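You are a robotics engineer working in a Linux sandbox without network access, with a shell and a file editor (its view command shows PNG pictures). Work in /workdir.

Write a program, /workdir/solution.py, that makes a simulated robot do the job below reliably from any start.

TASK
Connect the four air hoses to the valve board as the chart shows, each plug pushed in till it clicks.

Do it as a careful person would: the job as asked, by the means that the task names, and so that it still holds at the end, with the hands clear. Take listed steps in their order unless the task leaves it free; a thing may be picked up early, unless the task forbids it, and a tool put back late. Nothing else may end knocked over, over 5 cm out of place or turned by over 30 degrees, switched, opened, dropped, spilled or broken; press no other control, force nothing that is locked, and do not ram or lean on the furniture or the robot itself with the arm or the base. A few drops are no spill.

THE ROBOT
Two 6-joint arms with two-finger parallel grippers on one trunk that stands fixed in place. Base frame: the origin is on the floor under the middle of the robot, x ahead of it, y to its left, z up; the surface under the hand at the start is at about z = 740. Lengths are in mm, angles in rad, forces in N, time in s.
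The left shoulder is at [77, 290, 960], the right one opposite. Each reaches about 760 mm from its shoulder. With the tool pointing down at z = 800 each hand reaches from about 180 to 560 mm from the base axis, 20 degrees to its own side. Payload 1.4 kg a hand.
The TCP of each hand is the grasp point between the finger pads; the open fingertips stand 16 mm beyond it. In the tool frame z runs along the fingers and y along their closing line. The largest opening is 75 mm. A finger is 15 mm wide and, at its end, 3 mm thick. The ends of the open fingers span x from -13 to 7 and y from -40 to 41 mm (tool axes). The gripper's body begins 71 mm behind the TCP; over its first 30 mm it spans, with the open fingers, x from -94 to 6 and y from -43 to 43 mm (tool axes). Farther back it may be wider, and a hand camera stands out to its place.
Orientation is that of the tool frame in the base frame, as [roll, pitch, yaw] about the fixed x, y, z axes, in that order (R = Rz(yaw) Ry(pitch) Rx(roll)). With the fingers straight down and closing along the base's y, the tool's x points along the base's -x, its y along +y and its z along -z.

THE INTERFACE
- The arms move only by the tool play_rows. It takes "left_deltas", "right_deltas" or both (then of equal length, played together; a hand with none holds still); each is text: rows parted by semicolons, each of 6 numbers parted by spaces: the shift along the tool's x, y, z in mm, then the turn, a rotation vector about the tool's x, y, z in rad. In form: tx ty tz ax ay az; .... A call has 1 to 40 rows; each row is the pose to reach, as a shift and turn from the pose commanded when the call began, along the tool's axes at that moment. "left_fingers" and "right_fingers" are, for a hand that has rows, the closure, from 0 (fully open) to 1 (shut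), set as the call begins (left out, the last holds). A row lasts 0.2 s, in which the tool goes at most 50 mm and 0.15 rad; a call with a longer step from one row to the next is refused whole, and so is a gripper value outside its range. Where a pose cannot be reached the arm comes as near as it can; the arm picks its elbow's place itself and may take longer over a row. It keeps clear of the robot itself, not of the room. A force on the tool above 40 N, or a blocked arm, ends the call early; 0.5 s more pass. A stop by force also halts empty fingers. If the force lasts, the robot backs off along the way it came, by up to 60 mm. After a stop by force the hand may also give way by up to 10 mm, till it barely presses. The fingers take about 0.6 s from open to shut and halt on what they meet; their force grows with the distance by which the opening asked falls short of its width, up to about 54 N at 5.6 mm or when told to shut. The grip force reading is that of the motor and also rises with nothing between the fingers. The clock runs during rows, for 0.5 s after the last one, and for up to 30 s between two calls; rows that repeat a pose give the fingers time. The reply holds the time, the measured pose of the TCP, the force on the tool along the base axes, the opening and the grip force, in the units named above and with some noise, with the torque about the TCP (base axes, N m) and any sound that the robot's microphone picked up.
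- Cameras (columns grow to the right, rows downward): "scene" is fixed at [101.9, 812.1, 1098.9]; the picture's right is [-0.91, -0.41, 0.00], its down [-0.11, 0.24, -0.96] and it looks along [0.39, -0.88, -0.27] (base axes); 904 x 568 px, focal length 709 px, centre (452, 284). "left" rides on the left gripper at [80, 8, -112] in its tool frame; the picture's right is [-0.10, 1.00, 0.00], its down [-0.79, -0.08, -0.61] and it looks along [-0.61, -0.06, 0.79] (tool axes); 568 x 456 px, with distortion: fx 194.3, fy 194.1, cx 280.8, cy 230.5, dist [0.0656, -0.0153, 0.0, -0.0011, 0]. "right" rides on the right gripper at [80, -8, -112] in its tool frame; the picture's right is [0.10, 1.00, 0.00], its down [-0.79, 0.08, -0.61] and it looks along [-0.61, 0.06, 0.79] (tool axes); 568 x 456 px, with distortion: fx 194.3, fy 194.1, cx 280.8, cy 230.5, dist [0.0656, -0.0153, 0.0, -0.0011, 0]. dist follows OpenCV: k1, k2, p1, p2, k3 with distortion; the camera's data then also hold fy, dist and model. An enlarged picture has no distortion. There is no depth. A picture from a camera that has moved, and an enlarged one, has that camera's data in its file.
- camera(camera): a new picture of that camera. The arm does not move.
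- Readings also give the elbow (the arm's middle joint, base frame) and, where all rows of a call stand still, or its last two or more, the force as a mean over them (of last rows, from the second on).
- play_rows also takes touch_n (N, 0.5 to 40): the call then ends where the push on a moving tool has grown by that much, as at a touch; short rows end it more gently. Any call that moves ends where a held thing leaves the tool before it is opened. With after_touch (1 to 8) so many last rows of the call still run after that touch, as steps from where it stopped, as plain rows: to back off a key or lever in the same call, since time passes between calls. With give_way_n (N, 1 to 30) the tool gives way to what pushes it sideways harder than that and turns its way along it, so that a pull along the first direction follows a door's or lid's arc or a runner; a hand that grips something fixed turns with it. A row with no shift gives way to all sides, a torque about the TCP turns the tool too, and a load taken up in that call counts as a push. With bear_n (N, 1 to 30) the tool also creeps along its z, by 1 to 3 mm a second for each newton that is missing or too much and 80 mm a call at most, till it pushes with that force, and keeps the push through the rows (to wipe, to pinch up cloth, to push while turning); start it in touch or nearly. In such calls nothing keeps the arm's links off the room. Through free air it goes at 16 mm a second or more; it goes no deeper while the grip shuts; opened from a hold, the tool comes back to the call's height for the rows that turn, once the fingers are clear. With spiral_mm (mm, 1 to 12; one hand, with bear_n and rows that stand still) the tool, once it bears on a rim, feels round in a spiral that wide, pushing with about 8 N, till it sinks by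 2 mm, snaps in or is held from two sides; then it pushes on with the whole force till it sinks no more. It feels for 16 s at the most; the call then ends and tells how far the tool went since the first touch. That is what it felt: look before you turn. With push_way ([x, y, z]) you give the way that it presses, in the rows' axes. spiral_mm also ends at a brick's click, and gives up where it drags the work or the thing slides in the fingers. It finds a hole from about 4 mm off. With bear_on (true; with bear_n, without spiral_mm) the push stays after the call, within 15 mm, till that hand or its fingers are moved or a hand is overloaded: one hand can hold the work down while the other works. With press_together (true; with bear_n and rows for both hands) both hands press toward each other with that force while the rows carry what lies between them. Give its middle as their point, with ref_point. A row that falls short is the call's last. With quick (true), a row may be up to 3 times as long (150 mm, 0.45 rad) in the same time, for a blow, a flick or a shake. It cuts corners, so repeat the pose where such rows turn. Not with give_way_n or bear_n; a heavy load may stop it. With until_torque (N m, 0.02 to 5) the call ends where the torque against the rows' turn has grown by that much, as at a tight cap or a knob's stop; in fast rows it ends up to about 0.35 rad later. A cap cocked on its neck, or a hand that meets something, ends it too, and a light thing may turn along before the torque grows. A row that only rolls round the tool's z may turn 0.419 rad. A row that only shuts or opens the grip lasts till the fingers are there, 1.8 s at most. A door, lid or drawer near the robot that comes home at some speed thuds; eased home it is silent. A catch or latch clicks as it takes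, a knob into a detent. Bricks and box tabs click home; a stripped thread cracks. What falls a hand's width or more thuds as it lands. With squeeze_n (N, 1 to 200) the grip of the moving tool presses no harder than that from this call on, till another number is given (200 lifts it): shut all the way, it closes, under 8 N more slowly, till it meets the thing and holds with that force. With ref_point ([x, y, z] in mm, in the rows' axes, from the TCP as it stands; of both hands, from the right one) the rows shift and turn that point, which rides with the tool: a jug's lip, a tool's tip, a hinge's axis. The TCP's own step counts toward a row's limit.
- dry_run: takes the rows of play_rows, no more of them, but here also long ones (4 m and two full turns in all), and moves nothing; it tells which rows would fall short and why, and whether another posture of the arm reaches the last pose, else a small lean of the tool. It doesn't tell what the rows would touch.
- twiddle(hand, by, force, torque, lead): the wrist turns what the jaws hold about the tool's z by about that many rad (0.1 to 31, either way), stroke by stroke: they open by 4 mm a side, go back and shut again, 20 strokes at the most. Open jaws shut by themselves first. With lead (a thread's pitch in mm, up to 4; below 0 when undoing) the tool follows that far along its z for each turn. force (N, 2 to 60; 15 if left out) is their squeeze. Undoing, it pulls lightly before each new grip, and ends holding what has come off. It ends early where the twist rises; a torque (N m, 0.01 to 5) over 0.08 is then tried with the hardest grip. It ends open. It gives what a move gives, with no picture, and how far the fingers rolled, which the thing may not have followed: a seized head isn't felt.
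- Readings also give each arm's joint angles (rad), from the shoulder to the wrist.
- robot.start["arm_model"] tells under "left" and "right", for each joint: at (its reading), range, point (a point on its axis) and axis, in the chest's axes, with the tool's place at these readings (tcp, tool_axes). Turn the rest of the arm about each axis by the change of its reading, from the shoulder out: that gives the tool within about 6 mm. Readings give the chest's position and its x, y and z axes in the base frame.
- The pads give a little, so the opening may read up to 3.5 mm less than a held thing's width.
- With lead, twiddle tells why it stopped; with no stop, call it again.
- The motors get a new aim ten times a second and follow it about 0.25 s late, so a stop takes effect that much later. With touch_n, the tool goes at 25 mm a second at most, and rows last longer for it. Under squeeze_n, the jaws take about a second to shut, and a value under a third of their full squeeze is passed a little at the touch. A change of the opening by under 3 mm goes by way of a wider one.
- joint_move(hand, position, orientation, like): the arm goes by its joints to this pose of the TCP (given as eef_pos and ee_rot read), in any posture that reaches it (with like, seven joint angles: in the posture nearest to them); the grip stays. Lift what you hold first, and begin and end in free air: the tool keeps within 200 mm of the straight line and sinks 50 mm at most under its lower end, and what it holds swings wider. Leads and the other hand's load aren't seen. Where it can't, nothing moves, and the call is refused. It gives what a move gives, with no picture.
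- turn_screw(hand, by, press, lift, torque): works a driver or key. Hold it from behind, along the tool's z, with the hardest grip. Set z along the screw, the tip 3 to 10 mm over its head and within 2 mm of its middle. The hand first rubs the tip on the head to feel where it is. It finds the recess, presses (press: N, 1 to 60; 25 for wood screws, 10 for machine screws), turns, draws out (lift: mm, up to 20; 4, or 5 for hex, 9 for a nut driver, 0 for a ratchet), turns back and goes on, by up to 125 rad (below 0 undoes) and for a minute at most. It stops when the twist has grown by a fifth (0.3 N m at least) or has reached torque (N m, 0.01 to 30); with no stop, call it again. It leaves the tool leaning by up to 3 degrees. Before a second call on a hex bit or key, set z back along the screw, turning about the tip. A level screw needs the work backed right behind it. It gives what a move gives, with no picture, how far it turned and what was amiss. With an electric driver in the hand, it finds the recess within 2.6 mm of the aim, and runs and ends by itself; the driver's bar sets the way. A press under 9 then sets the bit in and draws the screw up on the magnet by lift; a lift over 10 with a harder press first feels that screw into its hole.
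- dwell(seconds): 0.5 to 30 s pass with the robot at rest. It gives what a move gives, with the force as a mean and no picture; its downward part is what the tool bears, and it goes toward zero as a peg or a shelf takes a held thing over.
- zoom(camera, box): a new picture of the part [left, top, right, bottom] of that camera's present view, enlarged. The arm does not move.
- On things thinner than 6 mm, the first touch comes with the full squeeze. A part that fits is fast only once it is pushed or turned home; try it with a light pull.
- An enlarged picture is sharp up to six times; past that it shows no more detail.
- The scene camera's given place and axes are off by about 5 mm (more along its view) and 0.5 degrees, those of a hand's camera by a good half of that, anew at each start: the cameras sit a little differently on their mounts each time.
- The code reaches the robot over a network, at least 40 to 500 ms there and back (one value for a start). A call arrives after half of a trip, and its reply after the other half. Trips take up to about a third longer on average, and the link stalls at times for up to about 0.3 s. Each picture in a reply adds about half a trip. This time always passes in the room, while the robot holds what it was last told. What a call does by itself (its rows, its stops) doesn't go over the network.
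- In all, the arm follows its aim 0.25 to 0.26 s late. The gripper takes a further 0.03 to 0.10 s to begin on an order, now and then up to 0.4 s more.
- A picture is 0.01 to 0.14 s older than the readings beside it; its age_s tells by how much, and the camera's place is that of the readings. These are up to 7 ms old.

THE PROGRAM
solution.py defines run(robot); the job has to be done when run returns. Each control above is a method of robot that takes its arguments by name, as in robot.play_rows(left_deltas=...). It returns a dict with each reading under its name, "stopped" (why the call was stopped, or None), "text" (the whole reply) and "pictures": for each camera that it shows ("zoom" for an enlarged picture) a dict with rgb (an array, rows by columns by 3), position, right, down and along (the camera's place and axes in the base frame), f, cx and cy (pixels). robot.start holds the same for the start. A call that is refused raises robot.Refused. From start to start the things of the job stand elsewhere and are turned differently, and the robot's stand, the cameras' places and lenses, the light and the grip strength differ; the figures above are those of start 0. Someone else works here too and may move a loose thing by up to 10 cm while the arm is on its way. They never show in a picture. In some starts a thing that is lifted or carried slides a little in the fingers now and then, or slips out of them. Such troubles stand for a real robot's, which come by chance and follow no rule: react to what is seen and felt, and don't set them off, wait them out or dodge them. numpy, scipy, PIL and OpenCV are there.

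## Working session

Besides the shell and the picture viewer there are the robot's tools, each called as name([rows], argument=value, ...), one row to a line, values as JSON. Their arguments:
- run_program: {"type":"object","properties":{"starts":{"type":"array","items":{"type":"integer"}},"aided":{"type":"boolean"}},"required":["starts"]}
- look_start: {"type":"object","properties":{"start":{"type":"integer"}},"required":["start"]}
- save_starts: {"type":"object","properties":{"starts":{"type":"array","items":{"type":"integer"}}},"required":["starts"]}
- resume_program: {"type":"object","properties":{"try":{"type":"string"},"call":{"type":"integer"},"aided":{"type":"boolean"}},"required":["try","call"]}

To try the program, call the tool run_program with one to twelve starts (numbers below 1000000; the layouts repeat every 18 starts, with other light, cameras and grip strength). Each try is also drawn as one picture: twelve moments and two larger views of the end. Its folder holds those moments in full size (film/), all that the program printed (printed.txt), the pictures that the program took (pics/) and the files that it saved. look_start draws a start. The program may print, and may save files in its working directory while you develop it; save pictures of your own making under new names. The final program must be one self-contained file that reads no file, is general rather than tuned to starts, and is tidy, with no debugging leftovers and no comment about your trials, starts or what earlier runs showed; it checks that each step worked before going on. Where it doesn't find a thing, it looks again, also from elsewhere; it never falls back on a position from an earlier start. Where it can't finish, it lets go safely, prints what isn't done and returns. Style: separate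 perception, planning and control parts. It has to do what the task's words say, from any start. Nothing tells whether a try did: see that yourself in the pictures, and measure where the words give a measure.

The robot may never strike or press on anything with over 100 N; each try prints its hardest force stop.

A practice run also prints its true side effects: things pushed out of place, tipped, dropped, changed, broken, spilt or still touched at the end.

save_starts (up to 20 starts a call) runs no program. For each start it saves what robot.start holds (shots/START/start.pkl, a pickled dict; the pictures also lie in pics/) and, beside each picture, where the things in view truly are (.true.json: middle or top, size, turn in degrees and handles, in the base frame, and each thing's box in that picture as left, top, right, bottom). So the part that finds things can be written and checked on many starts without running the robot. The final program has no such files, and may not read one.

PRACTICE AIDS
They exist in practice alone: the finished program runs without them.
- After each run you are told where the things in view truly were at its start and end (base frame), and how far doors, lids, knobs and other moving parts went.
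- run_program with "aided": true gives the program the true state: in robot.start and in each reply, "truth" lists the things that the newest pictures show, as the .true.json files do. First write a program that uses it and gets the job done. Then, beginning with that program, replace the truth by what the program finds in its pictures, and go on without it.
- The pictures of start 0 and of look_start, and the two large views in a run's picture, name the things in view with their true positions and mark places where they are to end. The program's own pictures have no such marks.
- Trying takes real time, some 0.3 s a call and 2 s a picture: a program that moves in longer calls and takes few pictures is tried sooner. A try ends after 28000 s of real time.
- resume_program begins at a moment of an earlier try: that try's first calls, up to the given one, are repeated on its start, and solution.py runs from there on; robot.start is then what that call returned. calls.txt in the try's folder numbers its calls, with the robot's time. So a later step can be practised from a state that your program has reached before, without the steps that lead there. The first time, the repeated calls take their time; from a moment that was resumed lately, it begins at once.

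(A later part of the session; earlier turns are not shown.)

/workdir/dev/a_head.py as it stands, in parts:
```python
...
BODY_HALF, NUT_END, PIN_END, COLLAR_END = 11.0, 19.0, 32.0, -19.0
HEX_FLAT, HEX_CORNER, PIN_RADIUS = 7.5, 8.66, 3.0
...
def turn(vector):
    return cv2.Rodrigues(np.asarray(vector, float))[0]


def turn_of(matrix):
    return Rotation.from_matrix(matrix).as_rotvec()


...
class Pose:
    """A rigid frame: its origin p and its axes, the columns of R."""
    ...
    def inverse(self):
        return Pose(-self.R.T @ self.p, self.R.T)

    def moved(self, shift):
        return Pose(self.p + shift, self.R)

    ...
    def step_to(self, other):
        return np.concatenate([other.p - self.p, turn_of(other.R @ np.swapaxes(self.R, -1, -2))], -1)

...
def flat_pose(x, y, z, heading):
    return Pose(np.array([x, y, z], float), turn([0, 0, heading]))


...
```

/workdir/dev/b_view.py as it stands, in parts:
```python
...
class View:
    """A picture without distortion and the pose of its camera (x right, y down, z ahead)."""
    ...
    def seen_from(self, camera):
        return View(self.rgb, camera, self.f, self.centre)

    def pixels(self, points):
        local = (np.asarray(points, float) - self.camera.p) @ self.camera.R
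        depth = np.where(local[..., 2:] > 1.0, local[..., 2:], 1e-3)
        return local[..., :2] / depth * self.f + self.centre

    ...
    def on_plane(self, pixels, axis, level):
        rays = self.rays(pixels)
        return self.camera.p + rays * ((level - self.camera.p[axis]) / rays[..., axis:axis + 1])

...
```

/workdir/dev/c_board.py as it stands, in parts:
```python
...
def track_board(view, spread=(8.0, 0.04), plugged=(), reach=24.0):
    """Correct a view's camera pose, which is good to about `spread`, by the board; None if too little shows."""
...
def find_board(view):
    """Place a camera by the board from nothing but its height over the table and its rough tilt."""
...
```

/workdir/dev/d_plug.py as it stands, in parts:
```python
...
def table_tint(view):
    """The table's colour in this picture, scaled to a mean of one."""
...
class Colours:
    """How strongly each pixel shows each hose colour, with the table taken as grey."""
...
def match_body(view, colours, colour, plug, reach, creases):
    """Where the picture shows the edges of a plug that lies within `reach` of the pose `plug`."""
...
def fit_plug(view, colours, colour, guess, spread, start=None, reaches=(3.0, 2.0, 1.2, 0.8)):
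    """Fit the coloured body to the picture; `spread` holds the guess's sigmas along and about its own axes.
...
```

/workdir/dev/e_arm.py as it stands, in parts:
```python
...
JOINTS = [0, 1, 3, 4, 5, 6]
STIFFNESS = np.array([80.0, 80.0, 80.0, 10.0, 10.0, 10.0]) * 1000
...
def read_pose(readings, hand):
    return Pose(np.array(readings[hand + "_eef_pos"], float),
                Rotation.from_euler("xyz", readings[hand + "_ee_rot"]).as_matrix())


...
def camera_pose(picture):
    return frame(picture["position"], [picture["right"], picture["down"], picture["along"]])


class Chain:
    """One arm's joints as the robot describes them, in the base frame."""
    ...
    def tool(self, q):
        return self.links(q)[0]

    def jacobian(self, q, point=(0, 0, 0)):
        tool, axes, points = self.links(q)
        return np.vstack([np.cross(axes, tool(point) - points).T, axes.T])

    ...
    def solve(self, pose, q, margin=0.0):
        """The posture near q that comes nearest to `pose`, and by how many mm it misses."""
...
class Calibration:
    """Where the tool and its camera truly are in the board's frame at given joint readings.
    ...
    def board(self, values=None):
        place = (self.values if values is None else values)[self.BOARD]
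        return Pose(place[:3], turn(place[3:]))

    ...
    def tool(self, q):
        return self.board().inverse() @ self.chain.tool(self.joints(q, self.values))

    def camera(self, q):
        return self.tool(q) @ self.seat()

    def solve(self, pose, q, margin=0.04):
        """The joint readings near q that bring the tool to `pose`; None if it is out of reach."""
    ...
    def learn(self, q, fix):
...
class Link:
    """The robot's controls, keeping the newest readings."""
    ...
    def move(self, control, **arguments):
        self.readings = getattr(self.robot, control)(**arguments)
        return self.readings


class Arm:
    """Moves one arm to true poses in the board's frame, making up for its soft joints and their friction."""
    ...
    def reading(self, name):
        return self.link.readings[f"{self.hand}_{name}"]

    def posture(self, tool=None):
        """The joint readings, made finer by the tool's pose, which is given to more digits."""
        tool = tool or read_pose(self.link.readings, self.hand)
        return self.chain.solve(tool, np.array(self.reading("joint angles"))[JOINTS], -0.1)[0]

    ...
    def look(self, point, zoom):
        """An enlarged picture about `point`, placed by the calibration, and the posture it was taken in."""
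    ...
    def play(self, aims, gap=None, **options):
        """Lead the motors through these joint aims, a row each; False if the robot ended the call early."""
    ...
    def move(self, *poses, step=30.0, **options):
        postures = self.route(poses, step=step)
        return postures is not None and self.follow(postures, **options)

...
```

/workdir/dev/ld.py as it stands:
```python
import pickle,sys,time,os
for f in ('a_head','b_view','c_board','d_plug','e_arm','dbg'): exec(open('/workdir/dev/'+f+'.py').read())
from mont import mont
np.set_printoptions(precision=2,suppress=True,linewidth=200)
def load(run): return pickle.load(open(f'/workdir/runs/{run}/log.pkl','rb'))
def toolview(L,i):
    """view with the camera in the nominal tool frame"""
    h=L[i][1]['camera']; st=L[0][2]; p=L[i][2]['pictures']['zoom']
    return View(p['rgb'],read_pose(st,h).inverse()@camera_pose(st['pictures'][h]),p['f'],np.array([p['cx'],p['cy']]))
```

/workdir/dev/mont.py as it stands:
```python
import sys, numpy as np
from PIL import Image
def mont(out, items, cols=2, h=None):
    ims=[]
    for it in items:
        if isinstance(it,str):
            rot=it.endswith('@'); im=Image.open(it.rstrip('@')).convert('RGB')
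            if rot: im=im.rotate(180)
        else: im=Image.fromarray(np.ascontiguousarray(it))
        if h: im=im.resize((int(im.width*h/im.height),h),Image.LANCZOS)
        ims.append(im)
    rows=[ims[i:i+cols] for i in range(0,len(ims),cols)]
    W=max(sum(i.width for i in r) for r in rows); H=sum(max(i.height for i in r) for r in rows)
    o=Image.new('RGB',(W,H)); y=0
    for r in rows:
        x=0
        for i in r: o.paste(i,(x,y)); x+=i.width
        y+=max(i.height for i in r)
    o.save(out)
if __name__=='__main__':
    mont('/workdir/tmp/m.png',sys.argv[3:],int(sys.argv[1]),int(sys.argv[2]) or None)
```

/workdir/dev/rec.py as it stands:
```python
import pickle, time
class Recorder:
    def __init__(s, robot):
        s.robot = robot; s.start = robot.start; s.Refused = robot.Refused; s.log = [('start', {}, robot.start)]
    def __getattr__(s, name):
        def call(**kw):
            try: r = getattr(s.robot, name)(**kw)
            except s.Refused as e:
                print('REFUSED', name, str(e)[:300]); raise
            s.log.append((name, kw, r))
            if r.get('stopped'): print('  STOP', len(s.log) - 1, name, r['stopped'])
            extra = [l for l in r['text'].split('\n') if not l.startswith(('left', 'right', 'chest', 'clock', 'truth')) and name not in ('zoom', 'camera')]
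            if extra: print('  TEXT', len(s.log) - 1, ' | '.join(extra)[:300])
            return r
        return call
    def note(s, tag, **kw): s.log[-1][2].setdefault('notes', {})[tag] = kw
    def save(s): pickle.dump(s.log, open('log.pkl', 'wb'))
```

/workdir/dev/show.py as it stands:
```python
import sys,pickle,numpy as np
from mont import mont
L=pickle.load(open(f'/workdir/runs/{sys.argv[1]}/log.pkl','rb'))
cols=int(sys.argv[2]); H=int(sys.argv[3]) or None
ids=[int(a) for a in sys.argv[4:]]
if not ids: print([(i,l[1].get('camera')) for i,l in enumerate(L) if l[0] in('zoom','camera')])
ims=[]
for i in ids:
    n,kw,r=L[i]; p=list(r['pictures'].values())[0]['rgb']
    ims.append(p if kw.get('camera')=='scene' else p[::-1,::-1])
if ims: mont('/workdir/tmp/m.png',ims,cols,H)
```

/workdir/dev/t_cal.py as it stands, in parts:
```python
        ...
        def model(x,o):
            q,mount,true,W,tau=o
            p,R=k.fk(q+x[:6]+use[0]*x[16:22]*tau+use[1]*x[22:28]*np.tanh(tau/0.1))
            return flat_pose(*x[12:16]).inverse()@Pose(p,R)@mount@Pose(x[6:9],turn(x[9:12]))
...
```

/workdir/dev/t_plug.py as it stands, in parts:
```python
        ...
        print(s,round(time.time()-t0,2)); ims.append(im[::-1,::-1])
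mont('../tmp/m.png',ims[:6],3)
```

View /workdir/tmp/m.png

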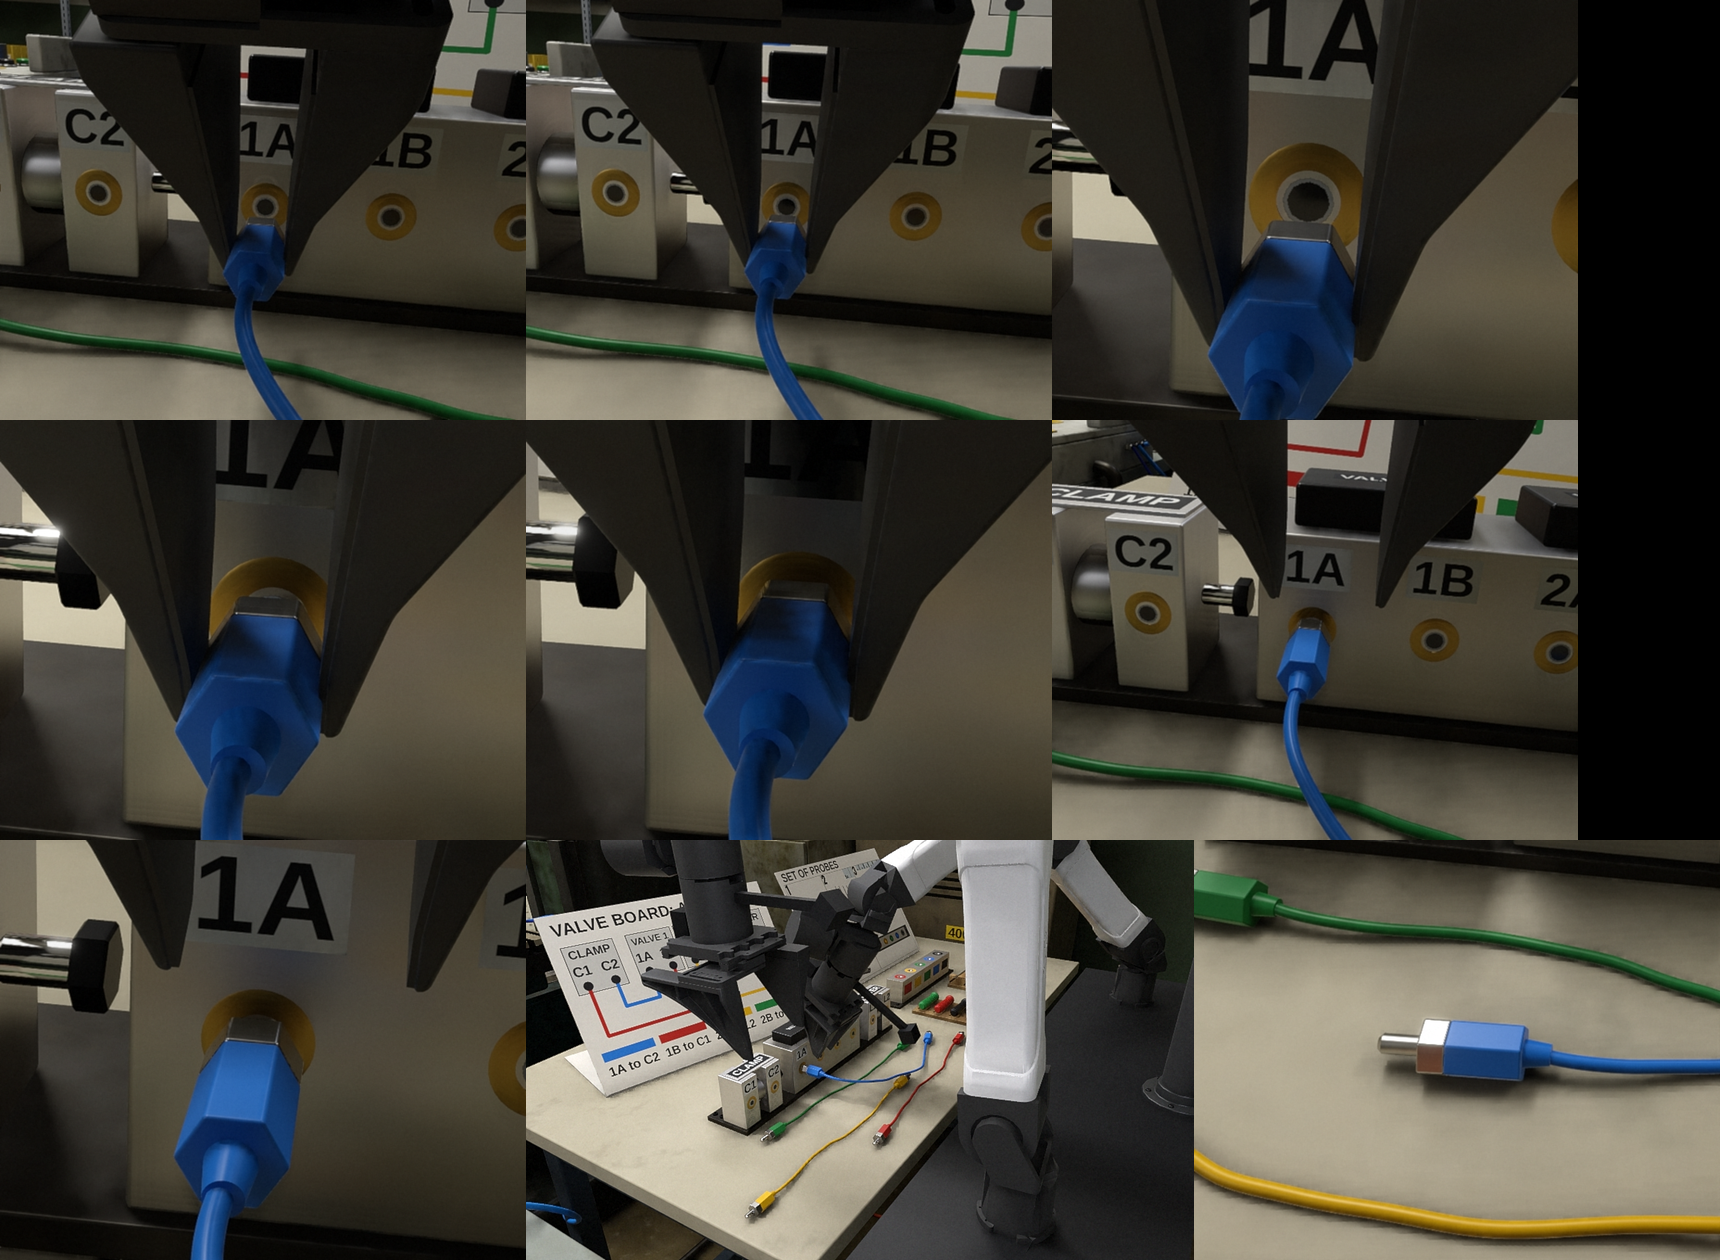

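```bash
cd /workdir/dev; python3 - <<'E'
exec(open('ld.py').read())
L=load('008_start18')
for i in (75,76,77): print(L[i][2]['text'][:900].replace('\n',' | '),[k for k in L[i][2] if not k.startswith(('left','right'))]); print(L[i][1])
ims=[]
for i,(y,x) in ((83,(130,180)),(78,(110,180))):
    im=L[i][2]['pictures']['zoom']['rgb'][::-1,::-1][y:y+170,x:x+200]; ims.append(cv2.resize(np.clip((im/255.)**.6*255,0,255).astype(np.uint8),None,fx=3,fy=3,interpolation=cv2.INTER_CUBIC))
im=L[47][2]['pictures']['zoom']['rgb'][::-1,::-1][160:330,180:430]; ims.append(cv2.resize(im,None,fx=3,fy=3,interpolation=cv2.INTER_CUBIC))
mont('../tmp/m.png',ims,3)
E
```

```text
clock: 101.9 | left_eef_pos: [301.5, 334.8, 999.5] | left_ee_rot: [3.133, -0.007, -3.14] | left_contact_force: [-0.2, 0.4, 0.2] | left_mean force: [-1.14, -0.22, -0.43] | left_ft_torque: [0.0, -0.03, 0.05] | left_finger_gap: 75.0 | left_gripper_force: 0.1 | left_joint angles: [-0.115, 0.066, 0.0, 1.681, 1.401, 1.581, -0.113] | left_elbow: [97.1, 304.0, 1223.0] | right_eef_pos: [453.6, 73.6, 799.6] | right_ee_rot: [-3.107, 0.611, -3.106] | right_contact_force: [-5.0, 1.9, -3.0] | right_mean force: [-5.17, 0.86, -3.06] | right_ft_torque: [-0.03, 0.22, 0.0] | right_finger_gap: 15.8 | right_gripper_force: 54.1 | right_joint angles: [0.846, 0.955, 0.0, 1.197, 0.564, 2.025, 0.719] | right_elbow: [216.0, -123.9, 1113.1] | right joints allow a turn about the tool's z of: [1.222, -2.793] | chest position: [0.2, -0.0, 959.9] | chest axes: [[1.0, 0.0, 0.0], [0.0, 1.0, 0.0], [0.0, 0.0, 1.0]] ['stopped', 'text', 'clock', 'chest position', 'chest axes', 'truth', 'pictures']
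{'right_deltas': '-20.55443 -0.19461 3.08565 0.00126 -0.06205 0.04068; -20.55443 -0.19461 3.08565 0.00126 -0.06205 0.04068; -20.55443 -0.19461 3.08565 0.00126 -0.06205 0.04068'}
clock: 103.4 | left_eef_pos: [301.5, 334.8, 999.5] | left_ee_rot: [3.133, -0.007, -3.14] | left_contact_force: [-0.2, -0.4, -0.6] | left_mean force: [-0.69, -0.39, -0.62] | left_ft_torque: [-0.05, -0.02, 0.06] | left_finger_gap: 75.0 | left_gripper_force: 0.0 | left_joint angles: [-0.115, 0.066, 0.0, 1.681, 1.401, 1.581, -0.113] | left_elbow: [97.1, 304.0, 1223.0] | right_eef_pos: [457.6, 73.1, 799.4] | right_ee_rot: [-3.116, 0.619, -3.117] | right_contact_force: [-6.9, 1.2, -2.3] | right_mean force: [-7.49, 0.65, -3.8] | right_ft_torque: [0.01, 0.32, 0.0] | right_finger_gap: 15.8 | right_gripper_force: 53.7 | right_joint angles: [0.841, 0.956, 0.0, 1.197, 0.552, 2.026, 0.721] | right_elbow: [217.0, -124.1, 1111.9] | right joints allow a turn about the tool's z of: [1.222, -2.793] | chest position: [0.1, -0.0, 959.9] | chest axes: [[1.0, 0.0, 0.0001], [0.0, 1.0, 0.0], [-0.0001, 0.0, 1.0]] ['stopped', 'text', 'clock', 'chest position', 'chest axes', 'truth', 'pictures']
{'right_deltas': '-20.51267 -0.15608 3.45634 0.00215 -0.06132 0.04196; -20.51267 -0.15608 3.45634 0.00215 -0.06132 0.04196; -20.51267 -0.15608 3.45634 0.00215 -0.06132 0.04196'}
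clock: 105.3 | left_eef_pos: [301.9, 334.6, 999.6] | left_ee_rot: [3.133, -0.005, -3.14] | left_contact_force: [-0.2, -1.7, 0.1] | left_mean force: [-1.16, -0.35, -0.8] | left_ft_torque: [0.04, 0.01, 0.0] | left_finger_gap: 75.0 | left_gripper_force: 0.0 | left_joint angles: [-0.115, 0.066, 0.0, 1.681, 1.4, 1.58, -0.113] | left_elbow: [97.1, 304.0, 1223.0] | right_eef_pos: [455.5, 74.4, 798.6] | right_ee_rot: [-3.117, 0.616, -3.11] | right_contact_force: [0.2, -0.3, -0.4] | right_mean force: [-9.28, 0.23, -3.65] | right_ft_torque: [0.0, 0.01, 0.06] | right_finger_gap: 15.8 | right_gripper_force: 53.9 | right_joint angles: [0.843, 0.956, 0.0, 1.199, 0.55, 2.021, 0.717] | right_elbow: [217.0, -124.1, 1111.9] | right joints allow a turn about the tool's z of: [1.222, -2.793] | chest position: [0.2, -0.0, 959.9] | chest axes: [[1.0, 0.0, 0.0], [0.0, 1.0, 0.0], [0.0, 0.0, 1.0]] | stops so far: 1 | stopped in row 3 (right hand): the arm w ['stopped', 'text', 'clock', 'chest position', 'chest axes', 'stops so far', 'stopped in row 3 (right hand)', 'truth', 'pictures']
{'right_deltas': '-20.51530 0.14864 3.72304 0.00193 -0.06035 0.04338; -20.51530 0.14864 3.72304 0.00193 -0.06035 0.04338; -20.51530 0.14864 3.72304 0.00193 -0.06035 0.04338'}
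```

View /workdir/tmp/m.png

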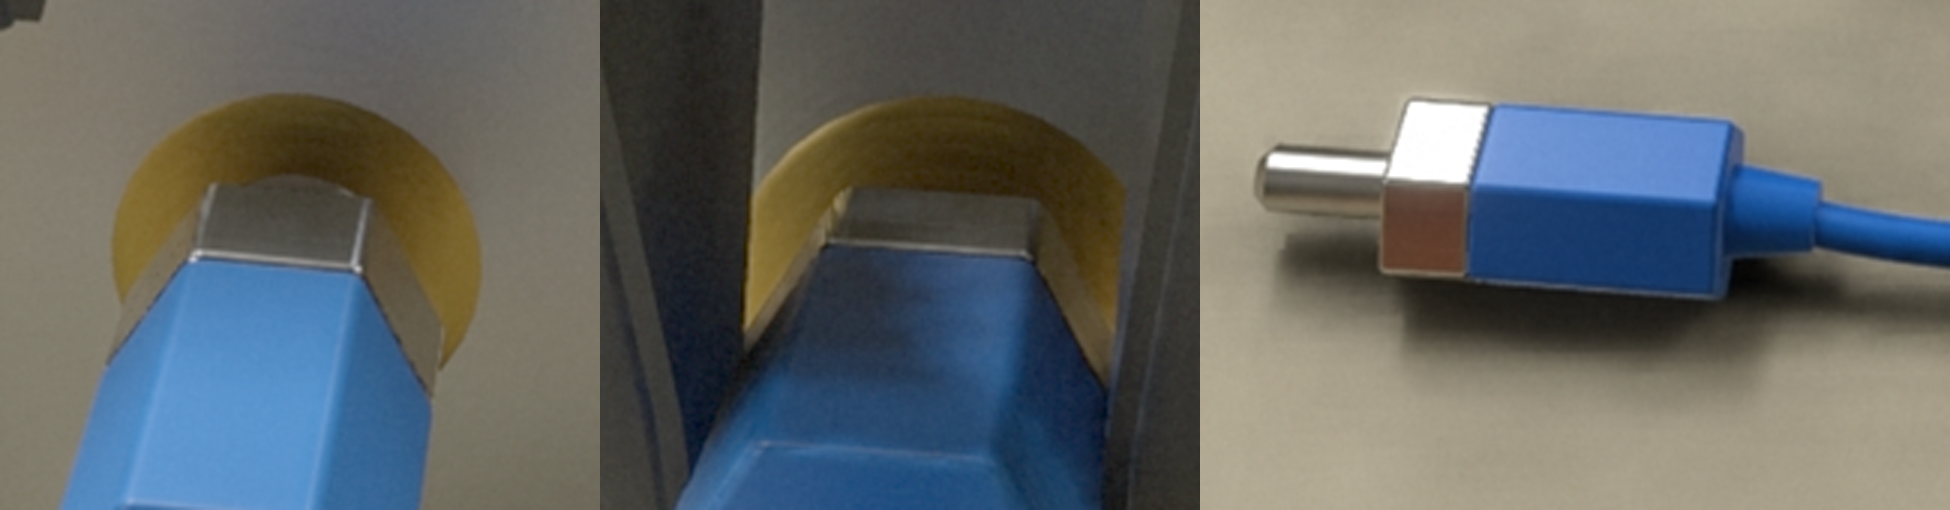

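```bash
cd /workdir/dev; cat > p4.py <<'E'
def restore(robot, run, hand, call):
    log = pickle.load(open(f'/workdir/runs/{run}/log.pkl', 'rb')); now = robot.start; robot.start = log[0][2]
    link = Link(robot); arm = Arm(link, hand); link.readings = now
    v, mp, mR, hp, hR, aim, tint = pickle.load(open(f'/workdir/runs/{run}/state.pkl', 'rb'))
    arm.model.values = v
    return link, arm, Pose(hp, hR), tint
def body(robot):
    link, arm, held, tint = restore(robot, '008_start18', 'right', 73); port = np.array([0, 75, 45.])
    for n in (10, 15, 20, 25, 30):
        r = link.move('play_rows', right_deltas='; '.join(['0 0 0 0 0 0'] * 25), bear_n=n, push_way=held.R[:, 0].tolist())
        print(n, r['clock'], 'tip', (arm.tool @ held)([32, 0, 0]) - port, np.degrees(turn_of((arm.tool @ held).R)), r['right_contact_force'], r['right_mean force'] if 'right_mean force' in r else '', r['right_ft_torque'], [t['centre'] for t in r['truth'] if t['name'] == 'blue hose plug'])
        arm.look(port, 6)
E
cat a_head.py b_view.py c_board.py d_plug.py e_arm.py rec.py pc.py p4.py > ../solution.py
```

```text
(no output)
```

resume_program(try="008_start18", call=73, aided=true)

```text
start 18: the program ran to its end; ended at 120 s after 10 calls; force stops 0; side effects: ah blue hose a is still touched; picture: runs/009_start18/film.png
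truly, at the start (base frame, mm): blue air hose middle [399.0, -84.0, 743.0]; blue hose plug middle [392.0, 97.0, 747.0], turned 84.0 degrees; blue hose plug middle [406.0, -264.0, 747.0], turned 81.0 degrees; red air hose middle [318.0, -56.0, 743.0]; red hose plug middle [302.0, 124.0, 747.0], turned 97.0 degrees; red hose plug middle [335.0, -235.0, 747.0], turned 78.0 degrees; yellow air hose middle [353.0, 144.0, 743.0]; yellow hose plug middle [356.0, 325.0, 747.0], turned 79.0 degrees; yellow hose plug middle [350.0, -36.0, 747.0], turned 78.0 degrees; green air hose middle [425.0, 19.0, 743.0]; green hose plug middle [439.0, 199.0, 747.0], turned 71.0 degrees; green hose plug middle [410.0, -161.0, 747.0], turned 83.0 degrees; blue handle middle [311.0, -345.0, 757.0], turned 84.0 degrees; yellow handle middle [347.0, -345.0, 757.0], turned 84.0 degrees; black handle middle [383.0, -345.0, 757.0], turned 84.0 degrees; handle board middle [383.0, -345.0, 745.0], turned -90.0 degrees
truly, at the end (base frame, mm): blue air hose middle [367.0, -41.0, 766.0]; blue hose plug middle [457.0, 74.0, 791.0], turned -151.0 degrees; blue hose plug middle [388.0, -207.0, 747.0], turned -177.0 degrees; red air hose middle [318.0, -56.0, 743.0]; red hose plug middle [302.0, 124.0, 747.0], turned 97.0 degrees; red hose plug middle [335.0, -235.0, 747.0], turned 78.0 degrees; yellow air hose middle [353.0, 144.0, 743.0]; yellow hose plug middle [356.0, 325.0, 747.0], turned 79.0 degrees; yellow hose plug middle [350.0, -36.0, 747.0], turned 150.0 degrees; green air hose middle [425.0, 19.0, 743.0]; green hose plug middle [439.0, 199.0, 747.0], turned 71.0 degrees; green hose plug middle [410.0, -161.0, 747.0], turned 83.0 degrees; hose chart middle [776.0, 27.0, 873.0],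 turned -105.0 degrees; green handle middle [455.0, -345.0, 757.0], turned 84.0 degrees; red handle middle [419.0, -345.0, 757.0], turned 84.0 degrees; black handle middle [383.0, -345.0, 757.0], turned 84.0 degrees
truly, parts that move: air supply valve turns from 0 (shut) to 90 (open) degrees: 90 at the start, 90 to 90 on the way, 90 at the end
10 104.8 tip [16.03 -1.75 -1.74] [-3.2   5.22  2.1 ] [-15.1, -7.7, 3.6] [-12.76, -7.43, 1.65] [0.01, -0.17, -0.14] [[461.0, 74.0, 788.0], [388.0, -207.0, 747.0]]
15 111.1 tip [16.63 -1.94 -2.64] [-4.68  8.06  2.29] [-22.9, -9.8, 4.4] [-21.22, -10.36, 4.5] [0.2, -0.91, -0.27] [[460.0, 74.0, 789.0], [388.0, -207.0, 747.0]]
20 116.5 tip [14.38 -2.13 -3.89] [-6.4  13.35  3.06] [-21.5, -4.4, 9.3] [-24.36, -9.95, 6.81] [0.34, -0.94, -0.41] [[457.0, 74.0, 791.0], [388.0, -207.0, 747.0]]
25 118.0 tip [14.12 -2.35 -4.01] [-6.44 13.57  3.18] [-21.9, -4.3, 8.6]  [0.27, -0.89, -0.37] [[457.0, 74.0, 791.0], [388.0, -207.0, 747.0]]
30 119.5 tip [14.12 -2.33 -3.88] [-6.39 13.52  3.21] [-19.3, -1.9, 10.7]  [0.16, -0.81, -0.36] [[457.0, 74.0, 791.0], [388.0, -207.0, 747.0]]
```

```bash
cd /workdir/dev; python3 - <<'E'
exec(open('ld.py').read())
L=load('009_start18')
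for i in (1,3,5,7): print([l for l in L[i][2]['text'].split('\n') if not l.startswith(('left','chest','truth'))])
L=load('008_start18'); st=L[0][2]; ch=Chain(st,'right')
# motor torque vs command offset
class R: start=st
for i in range(73,78):
    r=L[i][2]; q=ch.solve(read_pose(r,'right'),np.array(r['right_joint angles'])[JOINTS],-.1)[0]
    J=ch.jacobian(q); w=np.r_[r['right_contact_force'],np.array(r['right_ft_torque'])*1000]
    print(i,(q*1000).round(0),'tau read',J.T@w/1000,'lever',J[0]) 
E
python3 show.py 009_start18 3 400 2 4 6
```

```text
['clock: 104.8', 'right_eef_pos: [457.7, 72.9, 801.1]', 'right_ee_rot: [-3.049, 0.518, -3.033]', 'right_contact_force: [-15.1, -7.7, 3.6]', 'right_mean force: [-12.76, -7.43, 1.65]', 'right_ft_torque: [0.01, -0.17, -0.14]', 'right_finger_gap: 15.8', 'right_gripper_force: 54.4', 'right_joint angles: [0.827, 1.056, 0.0, 0.97, 0.771, 1.976, 0.672]', 'right_elbow: [229.1, -116.2, 1090.1]', "right joints allow a turn about the tool's z of: [1.396, -2.793]"]
['clock: 111.1', 'right_eef_pos: [458.9, 72.8, 802.2]', 'right_ee_rot: [-3.025, 0.466, -3.018]', 'right_contact_force: [-22.9, -9.8, 4.4]', 'right_mean force: [-21.22, -10.36, 4.5]', 'right_ft_torque: [0.2, -0.91, -0.27]', 'right_finger_gap: 15.8', 'right_gripper_force: 53.6', 'right_joint angles: [0.82, 1.131, 0.0, 0.808, 0.909, 1.957, 0.667]', 'right_elbow: [237.0, -111.0, 1071.9]', "right joints allow a turn about the tool's z of: [1.396, -2.793]"]
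['clock: 116.5', 'right_eef_pos: [457.9, 72.2, 804.4]', 'right_ee_rot: [-3.004, 0.37, -2.997]', 'right_contact_force: [-21.5, -4.4, 9.3]', 'right_mean force: [-24.36, -9.95, 6.81]', 'right_ft_torque: [0.34, -0.94, -0.41]', 'right_finger_gap: 15.8', 'right_gripper_force: 54.0', 'right_joint angles: [0.806, 1.342, 0.0, 0.365, 1.223, 1.906, 0.651]', 'right_elbow: [251.9, -100.1, 1020.1]', 'right hand out of reach, approached as far as the arm can: row 20 (row 20: the arm is stretched; short by 0.0 mm and 0.0 rad)', "right joints allow a turn about the tool's z of: [1.396, 0.0]"]
['clock: 118.0', 'right_eef_pos: [457.7, 71.9, 804.4]', 'right_ee_rot: [-3.004, 0.366, -2.995]', 'right_contact_force: [-21.9, -4.3, 8.6]', 'right_ft_torque: [0.27, -0.89, -0.37]', 'right_finger_gap: 15.8', 'right_gripper_force: 54.2', 'right_joint angles: [0.805, 1.344, 0.0, 0.361, 1.227, 1.902, 0.649]', 'right_elbow: [251.9, -100.1, 1020.1]', 'right hand out of reach, approached as far as the arm can: row 1 (row 1: the arm is stretched; short by 0.0 mm and 0.0 rad)', "right joints allow a turn about the tool's z of: [1.396, 0.0]"]
73 [ 852.  954. 1196.  574. 2023.  720.] tau read [ 0.21  0.    0.28  0.3  -0.15 -0.  ] lever [-374.42 -105.99 -206.62 -151.25  109.61   -1.04]
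74 [ 849.  954. 1198.  569. 2024.  719.] tau read [ 1.31  1.73  1.91  1.13 -0.59 -0.05] lever [-373.82 -106.22 -207.22 -151.49  109.14   -0.95]
75 [ 847.  955. 1195.  567. 2026.  722.] tau read [ 2.62  2.03  1.68  0.8  -1.04  0.07] lever [-373.62 -106.27 -207.37 -151.71  108.62   -0.7 ]
76 [ 841.  957. 1196.  553. 2026.  721.] tau read [ 3.05  2.    2.07  1.21 -1.21  0.06] lever [-373.12 -107.11 -208.62 -152.2   107.52   -0.43]
77 [ 844.  956. 1201.  550. 2022.  718.] tau read [-0.13  0.23  0.16  0.06  0.01 -0.06] lever [-374.42 -107.24 -208.56 -151.75  108.23   -0.77]
```

View /workdir/tmp/m.png

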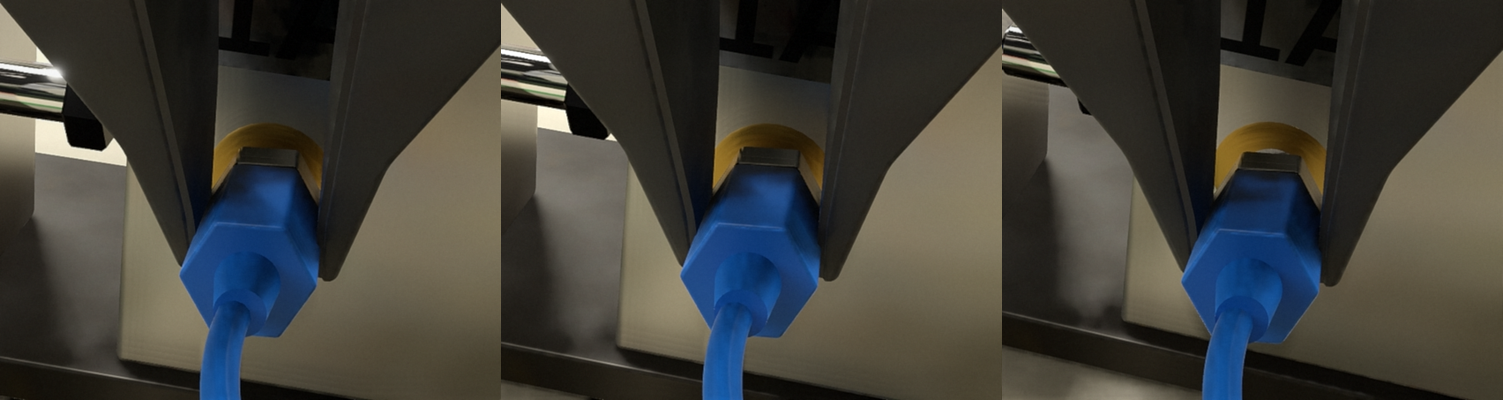

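```bash
cd /workdir/dev; python3 - <<'E'
s=open('p4.py').read(); i=s.index('def body')
open('pr.py','w').write(s[:i]+'''def track(arm, run, call):
    """replay the commanded pose"""
    log = pickle.load(open(f'/workdir/runs/{run}/log.pkl', 'rb')); h = arm.hand; cmd = None
    for n, kw, r in log[1:call + 1]:
        if n == 'joint_move' and kw['hand'] == h: cmd = Pose(np.array(kw['position']), Rotation.from_euler('xyz', kw['orientation']).as_matrix())
        if n == 'play_rows' and h + '_deltas' in kw:
            v = np.array(kw[h + '_deltas'].split(';')[-1].split(), float); cmd = cmd @ Pose(v[:3], turn(v[3:]))
            if r['stopped']: cmd = read_pose(r, h)
    arm.aim = arm.chain.solve(cmd, arm.posture(), -.1)[0]
def report(arm, held, port, tag):
    r = arm.link.readings; c = arm.chain.tool(arm.aim); e = read_pose(r, arm.hand).step_to(c)
    print(tag, 't', r['clock'], 'tip', (arm.tool @ held)([32, 0, 0]) - port, np.degrees(turn_of((arm.tool @ held).R)), 'F', arm.reading('contact_force'), 'off %.0f %.2f' % (np.linalg.norm(e[:3]), np.linalg.norm(e[3:])), [t['centre'] for t in r.get('truth', []) if t['name'] == 'blue hose plug'][:1])
''')
E
cat > p4.py <<'E'
def body(robot):
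    link, arm, held, tint = restore(robot, '008_start18', 'right', 73); port = np.array([0, 75, 45.]); track(arm, '008_start18', 73)
    q = arm.model.solve(Pose(port + [18 - 32, -2, 0], np.eye(3)) @ held.inverse(), arm.posture())
    for F in range(4, 34, 2):
        J = arm.chain.jacobian(arm.posture(), held([32, 0, 0]))
        ok = arm.play([q + J[:3].T @ (arm.model.board().R @ [F, 0, 0]) / STIFFNESS])
        report(arm, held, port, F)
        if not ok: break
    arm.look(port, 6)
E
cat a_head.py b_view.py c_board.py d_plug.py e_arm.py rec.py pc.py pr.py p4.py > ../solution.py
```

```text
(no output)
```

resume_program(try="008_start18", call=73, aided=true)

```text
start 18: the program ran to its end; ended at 111 s after 11 calls; force stops 0; side effects: ah blue hose a is still touched; picture: runs/010_start18/film.png
truly, at the start (base frame, mm): blue air hose middle [399.0, -84.0, 743.0]; blue hose plug middle [392.0, 97.0, 747.0], turned 84.0 degrees; blue hose plug middle [406.0, -264.0, 747.0], turned 81.0 degrees; red air hose middle [318.0, -56.0, 743.0]; red hose plug middle [302.0, 124.0, 747.0], turned 97.0 degrees; red hose plug middle [335.0, -235.0, 747.0], turned 78.0 degrees; yellow air hose middle [353.0, 144.0, 743.0]; yellow hose plug middle [356.0, 325.0, 747.0], turned 79.0 degrees; yellow hose plug middle [350.0, -36.0, 747.0], turned 78.0 degrees; green air hose middle [425.0, 19.0, 743.0]; green hose plug middle [439.0, 199.0, 747.0], turned 71.0 degrees; green hose plug middle [410.0, -161.0, 747.0], turned 83.0 degrees; blue handle middle [311.0, -345.0, 757.0], turned 84.0 degrees; yellow handle middle [347.0, -345.0, 757.0], turned 84.0 degrees; black handle middle [383.0, -345.0, 757.0], turned 84.0 degrees; handle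 board middle [383.0, -345.0, 745.0], turned -90.0 degrees
truly, at the end (base frame, mm): blue air hose middle [371.0, -39.0, 761.0]; blue hose plug middle [466.0, 75.0, 786.0], turned 73.0 degrees; blue hose plug middle [387.0, -207.0, 747.0], turned -170.0 degrees; red air hose middle [318.0, -56.0, 743.0]; red hose plug middle [302.0, 124.0, 747.0], turned 97.0 degrees; red hose plug middle [335.0, -235.0, 747.0], turned 78.0 degrees; yellow air hose middle [353.0, 144.0, 743.0]; yellow hose plug middle [356.0, 325.0, 747.0], turned 79.0 degrees; yellow hose plug middle [350.0, -36.0, 747.0], turned 151.0 degrees; green air hose middle [425.0, 19.0, 743.0]; green hose plug middle [439.0, 199.0, 747.0], turned 71.0 degrees; green hose plug middle [410.0, -161.0, 747.0], turned 83.0 degrees; hose chart middle [776.0, 27.0, 873.0], turned -105.0 degrees; green handle middle [455.0, -345.0, 757.0], turned 84.0 degrees; red handle middle [419.0, -345.0, 757.0], turned 84.0 degrees; black handle middle [383.0, -345.0, 757.0], turned 84.0 degrees
4 t 100.1 tip [11.28 -1.68 -0.18] [-0.15  0.42  0.14] F [-6.9, -3.2, -2.1] off 34 0.11 [[457.0, 75.0, 786.0]]
6 t 101.1 tip [12.7  -1.85 -0.13] [ 0.04  0.37 -0.02] F [-8.2, -1.6, -1.6] off 46 0.15 [[457.0, 75.0, 786.0]]
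8 t 102.3 tip [16.09 -2.59  0.15] [ 0.33 -0.02 -0.45] F [-8.7, -2.0, -3.5] off 57 0.19 [[460.0, 75.0, 786.0]]
10 t 103.4 tip [16.91 -2.5   0.33] [ 0.43 -0.13 -0.49] F [-11.4, -4.2, -3.1] off 70 0.24 [[460.0, 75.0, 786.0]]
12 t 104.5 tip [17.94 -3.11  0.61] [ 0.43 -0.25 -0.66] F [-12.9, -5.0, -1.7] off 83 0.29 [[461.0, 75.0, 786.0]]
14 t 105.5 tip [19.38 -3.37  0.73] [ 0.53 -0.42 -0.77] F [-12.7, -2.2, -3.6] off 96 0.33 [[461.0, 75.0, 786.0]]
16 t 106.6 tip [20.41 -3.56  0.91] [ 0.62 -0.53 -0.93] F [-17.5, -3.5, -2.8] off 108 0.38 [[462.0, 75.0, 786.0]]
18 t 107.6 tip [21.43 -4.24  0.99] [ 0.67 -0.65 -1.06] F [-17.5, -2.6, -3.6] off 121 0.42 [[462.0, 75.0, 786.0]]
  TEXT 9 heard: snap
20 t 108.7 tip [25.52 -4.52  1.43] [ 1.09 -1.1  -1.27] F [-23.7, -5.8, -3.3] off 132 0.46 [[466.0, 75.0, 786.0]]
  STOP 10 play_rows stopped in row 1 (right hand): the arm was blocked (hand on something outside); the commanded pose is now the measured one
  TEXT 10 stops so far: 1 | stopped in row 1 (right hand): the arm was blocked (hand on something outside); the commanded pose is now the measured one
22 t 110.3 tip [20.38 -1.35  0.13] [ 0.99 -0.52 -0.37] F [-2.2, -2.0, 0.9] off 0 0.00 [[466.0, 75.0, 786.0]]
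```

```bash
cd /workdir/dev; cat >> ld.py <<'E'
def replay_views(L,hand,upto=10**9,learn=True):
    """all zooms of a hand with q; learns the calibration from wide ones"""
    st=L[0][2]; ch=Chain(st,hand); cal=Calibration(ch,read_pose(st,hand).inverse()@camera_pose(st['pictures'][hand])); last=st; out={}
    for i,(n,kw,r) in enumerate(L[:upto]):
        if hand+'_eef_pos' in r: last=r
        if n=='zoom' and kw['camera']==hand:
            p=r['pictures']['zoom']; q=ch.solve(camera_pose(p)@cal.mount.inverse(),np.array(last[hand+'_joint angles'])[JOINTS],-.1)[0]
            v=View(p['rgb'],cal.camera(q),p['f'],np.array([p['cx'],p['cy']])); fix=None
            if learn and p['f']<560:
                fix=(track_board(v) if len(cal.sightings)>3 else None) or find_board(v)
                if fix: cal.learn(q,fix)
            out[i]=(v,q,fix)
    return cal,{i:(v.seen_from(cal.camera(q)),q,f) for i,(v,q,f) in out.items()}
E
python3 - <<'E'
exec(open('ld.py').read())
L=load('008_start18'); cal,V=replay_views(L,'right',55)
print(cal.values[:6],cal.values[18:])
tint=table_tint(V[5][0])
def shape(af,ln):
    global HEX_FLAT,HEX_CORNER,BODY_HALF,HEXAGON
    HEX_FLAT=af/2; HEX_CORNER=af/2/np.cos(np.pi/6); BODY_HALF=ln/2
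    HEXAGON = HEX_CORNER * np.array([[0, np.cos(a), np.sin(a)] for a in np.radians(np.arange(0, 360, 60))])
for colour,g,ids in (('blue',flat_pose(-85,88,7.5,1.6),[6,10,14,18,22,26,30,34,38,42,46,47,50,52]),('green',flat_pose(-66,-150,7.5,-1.7),[7,11,15,19,23,27,31,35,39,43])):
    obs=[]
    for i in ids:
        v=V[i][0]
        for k in (1,2):
            if i-k in V and V[i-k][2] and len(V[i-k][2].marks)>=10: v=v.seen_from(V[i-k][2].view.camera)
        C=Colours(v.rgb,tint); p,s=fit_plug(v,C,colour,g,(8,8,8,.2,.1,.3),reaches=(5,3,2,1.2,.8))
        if s>.6:
            pts,seen,nrm,ol,_=match_body(v,C,colour,p,.8,True); obs.append((v,pts,seen,nrm)); print(i,p.p,np.degrees(turn_of(p.R)),round(s,2),'dist',np.linalg.norm(p.p-v.camera.p).round())
    def res(x):
        out=[x[6:]/.5]
        for k,(v,pts,seen,nrm) in enumerate(obs):
            P=flat_pose(x[0],x[1],x[2],x[3]).moved(x[6+3*k:9+3*k])(pts*[x[5]/22,x[4]/15,x[4]/15])
            out.append(((v.pixels(P)-seen)*nrm).sum(1)/1.)
        return np.concatenate(out)
    s=least_squares(res,np.r_[g.p,g.heading,15,22,np.zeros(3*len(obs))],loss='soft_l1'); print(colour,'x y z h af len',s.x[:6],np.sqrt(np.diag(np.linalg.inv(s.jac.T@s.jac)))[:6]); print(s.x[6:].reshape(-1,3).std(0))
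    if colour=='blue': P=flat_pose(*s.x[:4]); af=s.x[4]
v=V[47][0]; H,W=v.rgb.shape[:2]; C=Colours(v.rgb,tint)
shape(af,s.x[5]); p,_=fit_plug(v,C,'blue',P,(3,3,3,.1,.1,.1)); vv=v.seen_from(p.inverse()@v.camera)
def px(x,y): return np.array([W-1-(180+(x-1200+.5)/3-.5),H-1-(160+(y+.5)/3-.5)])
for name,u,z in (('nut front top',(1398,140),af/2),('nut back top',(1485,140),af/2),('body back top',(1725,160),af/2),('pin tip',(1256,178),0),('pin cyl start',(1272,146),0),('pin up',(1330,148),0),('pin dn',(1330,214),0),('collar end',(1820,183),0),('hose up',(1850,207),0),('hose dn',(1850,249),0)):
    print(name,vv.on_plane(px(*u),2,z))
print(vv.camera.p)
E
```

```text
[ 0.   -0.01  0.01 -0.02 -0.02  0.03] [ -1.     1.78   5.95  -0.    -0.     0.   474.75   5.51 737.01   0.01   0.01   0.01]
6 [-78.66  89.62   1.16] [ 0.48  0.62 91.59] 0.8 dist 325.0
10 [-77.97  89.97   1.54] [ 0.57  0.64 92.14] 0.89 dist 310.0
14 [-78.23  95.98   1.34] [-0.46 -1.48 92.42] 0.93 dist 431.0
18 [-79.15  85.55   2.63] [-0.79  0.05 91.02] 0.91 dist 274.0
22 [-80.08  92.02   3.04] [-0.91 -0.64 92.06] 0.89 dist 299.0
26 [-80.33  87.72   3.18] [ 1.5  -0.37 93.14] 0.7 dist 206.0
30 [-80.59  89.87  -1.93] [ 0.97  1.09 91.85] 0.89 dist 379.0
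34 [-80.32  85.84   3.85] [-1.48 -0.76 91.76] 0.87 dist 225.0
38 [-79.02  91.54  -1.77] [ 0.36 -0.48 92.44] 0.89 dist 453.0
42 [-80.75  93.05   2.21] [-1.2  -2.15 92.01] 0.91 dist 322.0
46 [-78.39  89.02  -0.36] [ 3.4  -3.06 94.72] 0.83 dist 301.0
47 [-78.56  88.92  -0.2 ] [ 3.62 -3.22 94.72] 0.8 dist 301.0
50 [-86.38  93.29   2.87] [ 1.45 -0.9  91.98] 0.91 dist 176.0
52 [-85.73  92.19   3.97] [ 1.71  0.13 92.02] 0.89 dist 150.0
blue x y z h af len [-83.43  86.78   7.26   1.61  14.47  21.59] [0.26 0.21 0.33 0.   0.03 0.04]
[0.77 0.49 0.22]
7 [ -60.28 -151.69    2.6 ] [ -0.18   0.01 -93.51] 0.74 dist 340.0
11 [ -59.75 -151.87    2.78] [  0.68  -0.53 -94.21] 0.83 dist 322.0
15 [ -60.2  -147.85    3.12] [  1.42   1.63 -93.3 ] 0.63 dist 297.0
19 [ -58.09 -158.37    1.  ] [  0.16  -0.24 -94.45] 0.83 dist 413.0
23 [ -64.1  -149.62    7.49] [ 13.39 -15.88 -94.67] 0.76 dist 207.0
27 [ -60.39 -154.96    2.6 ] [ -0.71   0.14 -94.58] 0.65 dist 298.0
31 [ -61.47 -152.05   -0.31] [ -0.51   0.93 -94.26] 0.83 dist 384.0
35 [ -58.23 -159.09    1.4 ] [  0.16  -0.2  -94.59] 0.85 dist 375.0
39 [ -61.83 -149.84    3.41] [  3.11  -1.17 -93.96] 0.76 dist 411.0
green x y z h af len [ -64.03 -149.5     7.13   -1.64   14.51   21.71] [0.31 0.26 0.38 0.   0.04 0.05]
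[0.37 0.13 0.8 ]
nut front top [18.21  0.2   7.24]
nut back top [10.58 -0.39  7.24]
body back top [-10.99  -0.01   7.24]
pin tip [31.3   0.15 -0.  ]
pin cyl start [30.7  -3.21  0.  ]
pin up [25.48 -3.4   0.  ]
pin dn [23.93  3.24  0.  ]
collar end [-19.52  -3.2    0.  ]
hose up [-22.5   -0.94   0.  ]
hose dn [-22.89   3.3    0.  ]
[-26.18 161.04 244.35]
```

```bash
cd /workdir/dev; python3 - <<'E'
import json,glob,numpy as np
for s in range(18):
    T={}
    for f in glob.glob(f'../shots/{s}/**/*.true.json',recursive=True):
        d=json.load(open(f)); d=d if isinstance(d,list) else d.get('things',d)
        for t in d:
            c=t.get('middle') or t.get('centre') or t.get('top')
            T[(t['name'],tuple(c))]=t
    hb=[k[1] for k in T if k[0]=='handle board']; hh=[k[1] for k in T if k[0].endswith('handle')]
    dy=(hb or hh or [(0,-345,0)])[0][1]+345
    out=f'{s:2d} dy{dy:4.0f}{"" if hb or hh else "?"} '
    for c in ('red','blue','yellow','green'):
        P=sorted([k[1] for k in T if k[0]==c+' hose plug'],key=lambda p:-p[1])
        out+=f' | {c[0]} '+' '.join(f'({p[0]-475:4.0f},{p[1]:4.0f})' for p in P)
    print(out)
E
```

```text
 0 dy   0  | r (-173, 124) (-140,-235) | b ( -83,  97) ( -69,-264) | y (-119, 325) (-125, -36) | g ( -36, 199) ( -65,-161)
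 1 dy   0  | r (-190, 102) (-161,-257) | b ( -81, 112) ( -96,-249) | y (-186, 214) (-140,-144) | g ( -47, 167) ( -45,-194)
 2 dy   0  | r (-171, 139) (-153,-221) | b ( -19,  93) (-100,-252) | y (-102, 180) (-115,-180) | g ( -57, 145) ( -33,-215)
 3 dy   0  | r (-197, 220) (-172,-140) | b (-151, 272) ( -90, -84) | y (-142, 128) (-116,-232) | g ( -87, 163) ( -47,-196)
 4 dy   0  | r (-164, 102) ( -70,-246) | b (-104, 261) ( -98,-100) | y (-166, 239) (-146,-122) | g ( -55, 186) ( -63,-174)
 5 dy   0  | r (-180, 128) (-180,-233) | b ( -83, 196) ( -88,-165) | y ( -45, 267) (-126, -86) | g ( -32, 125) ( -45,-234)
 6 dy   0  | r (-122, 288) ( -75, -70) | b (-199,   4) ( -12,-261) | y (-155, 162) (-117,-197) | g ( -35, 165) ( -35,-196)
 7 dy   0  | r (-191, 146) (-192,-215) | b ( -79, 133) ( -83,-228) | y ( -98, 216) (-121,-144) | g ( -36, 224) ( -51,-137)
 8 dy   0  | r (-188, 128) (-169,-233) | b (-109, 132) ( -75,-227) | y (-181, 197) (-138,-162) | g (-100, 216) ( -70,-144)
 9 dy   0  | r (-169, 104) (-185,-257) | b ( -70,  95) (-122,-262) | y ( -54, 291) (-123, -64) | g ( -46, 159) ( -43,-202)
10 dy   0  | r (-161, 126) (-129,-234) | b ( -63, 131) ( -73,-229) | y ( -93, 261) (-137, -98) | g ( -24, 266) ( -49, -94)
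11 dy -50  | r (-187, 191) (-173,-170) | b (-104,  47) ( -37,-307) | y (-126, 253) (-145,-108) | g ( -37, 128) (-116,-223)
12 dy  50  | r (-194, 266) (-172, -94) | b ( -68, 177) ( -74,-184) | y ( -89, 259) (-131,-100) | g ( -30, 270) ( -49, -91)
13 dy   0  | r (-186, 157) (-165,-204) | b (-113, 262) ( -73, -97) | y (-182, 256) (-150,-103) | g ( -45, 166) ( -41,-195)
14 dy   0  | r ( -33,  74) (-115,-256) | b (-107, 101) ( -57,-257) | y (-195, 240) (-151,-118) | g (-116, 221) ( -59,-136)
15 dy   0  | r (-173, 167) (-170,-194) | b ( -96, 122) ( -66,-233) | y (-129, 229) (-110,-132) | g ( -85, 224) ( -69,-133)
16 dy -50  | r (-219, 123) (-182,-233) | b ( -67,  66) ( -69,-295) | y (-189, 220) (-130,-134) | g ( -56, 210) ( -61,-151)
17 dy  50  | r (-157, 329) (-161, -32) | b ( -72, 157) (-101,-204) | y ( -78, 261) (-114, -99) | g ( -42, 236) ( -50,-125)
```

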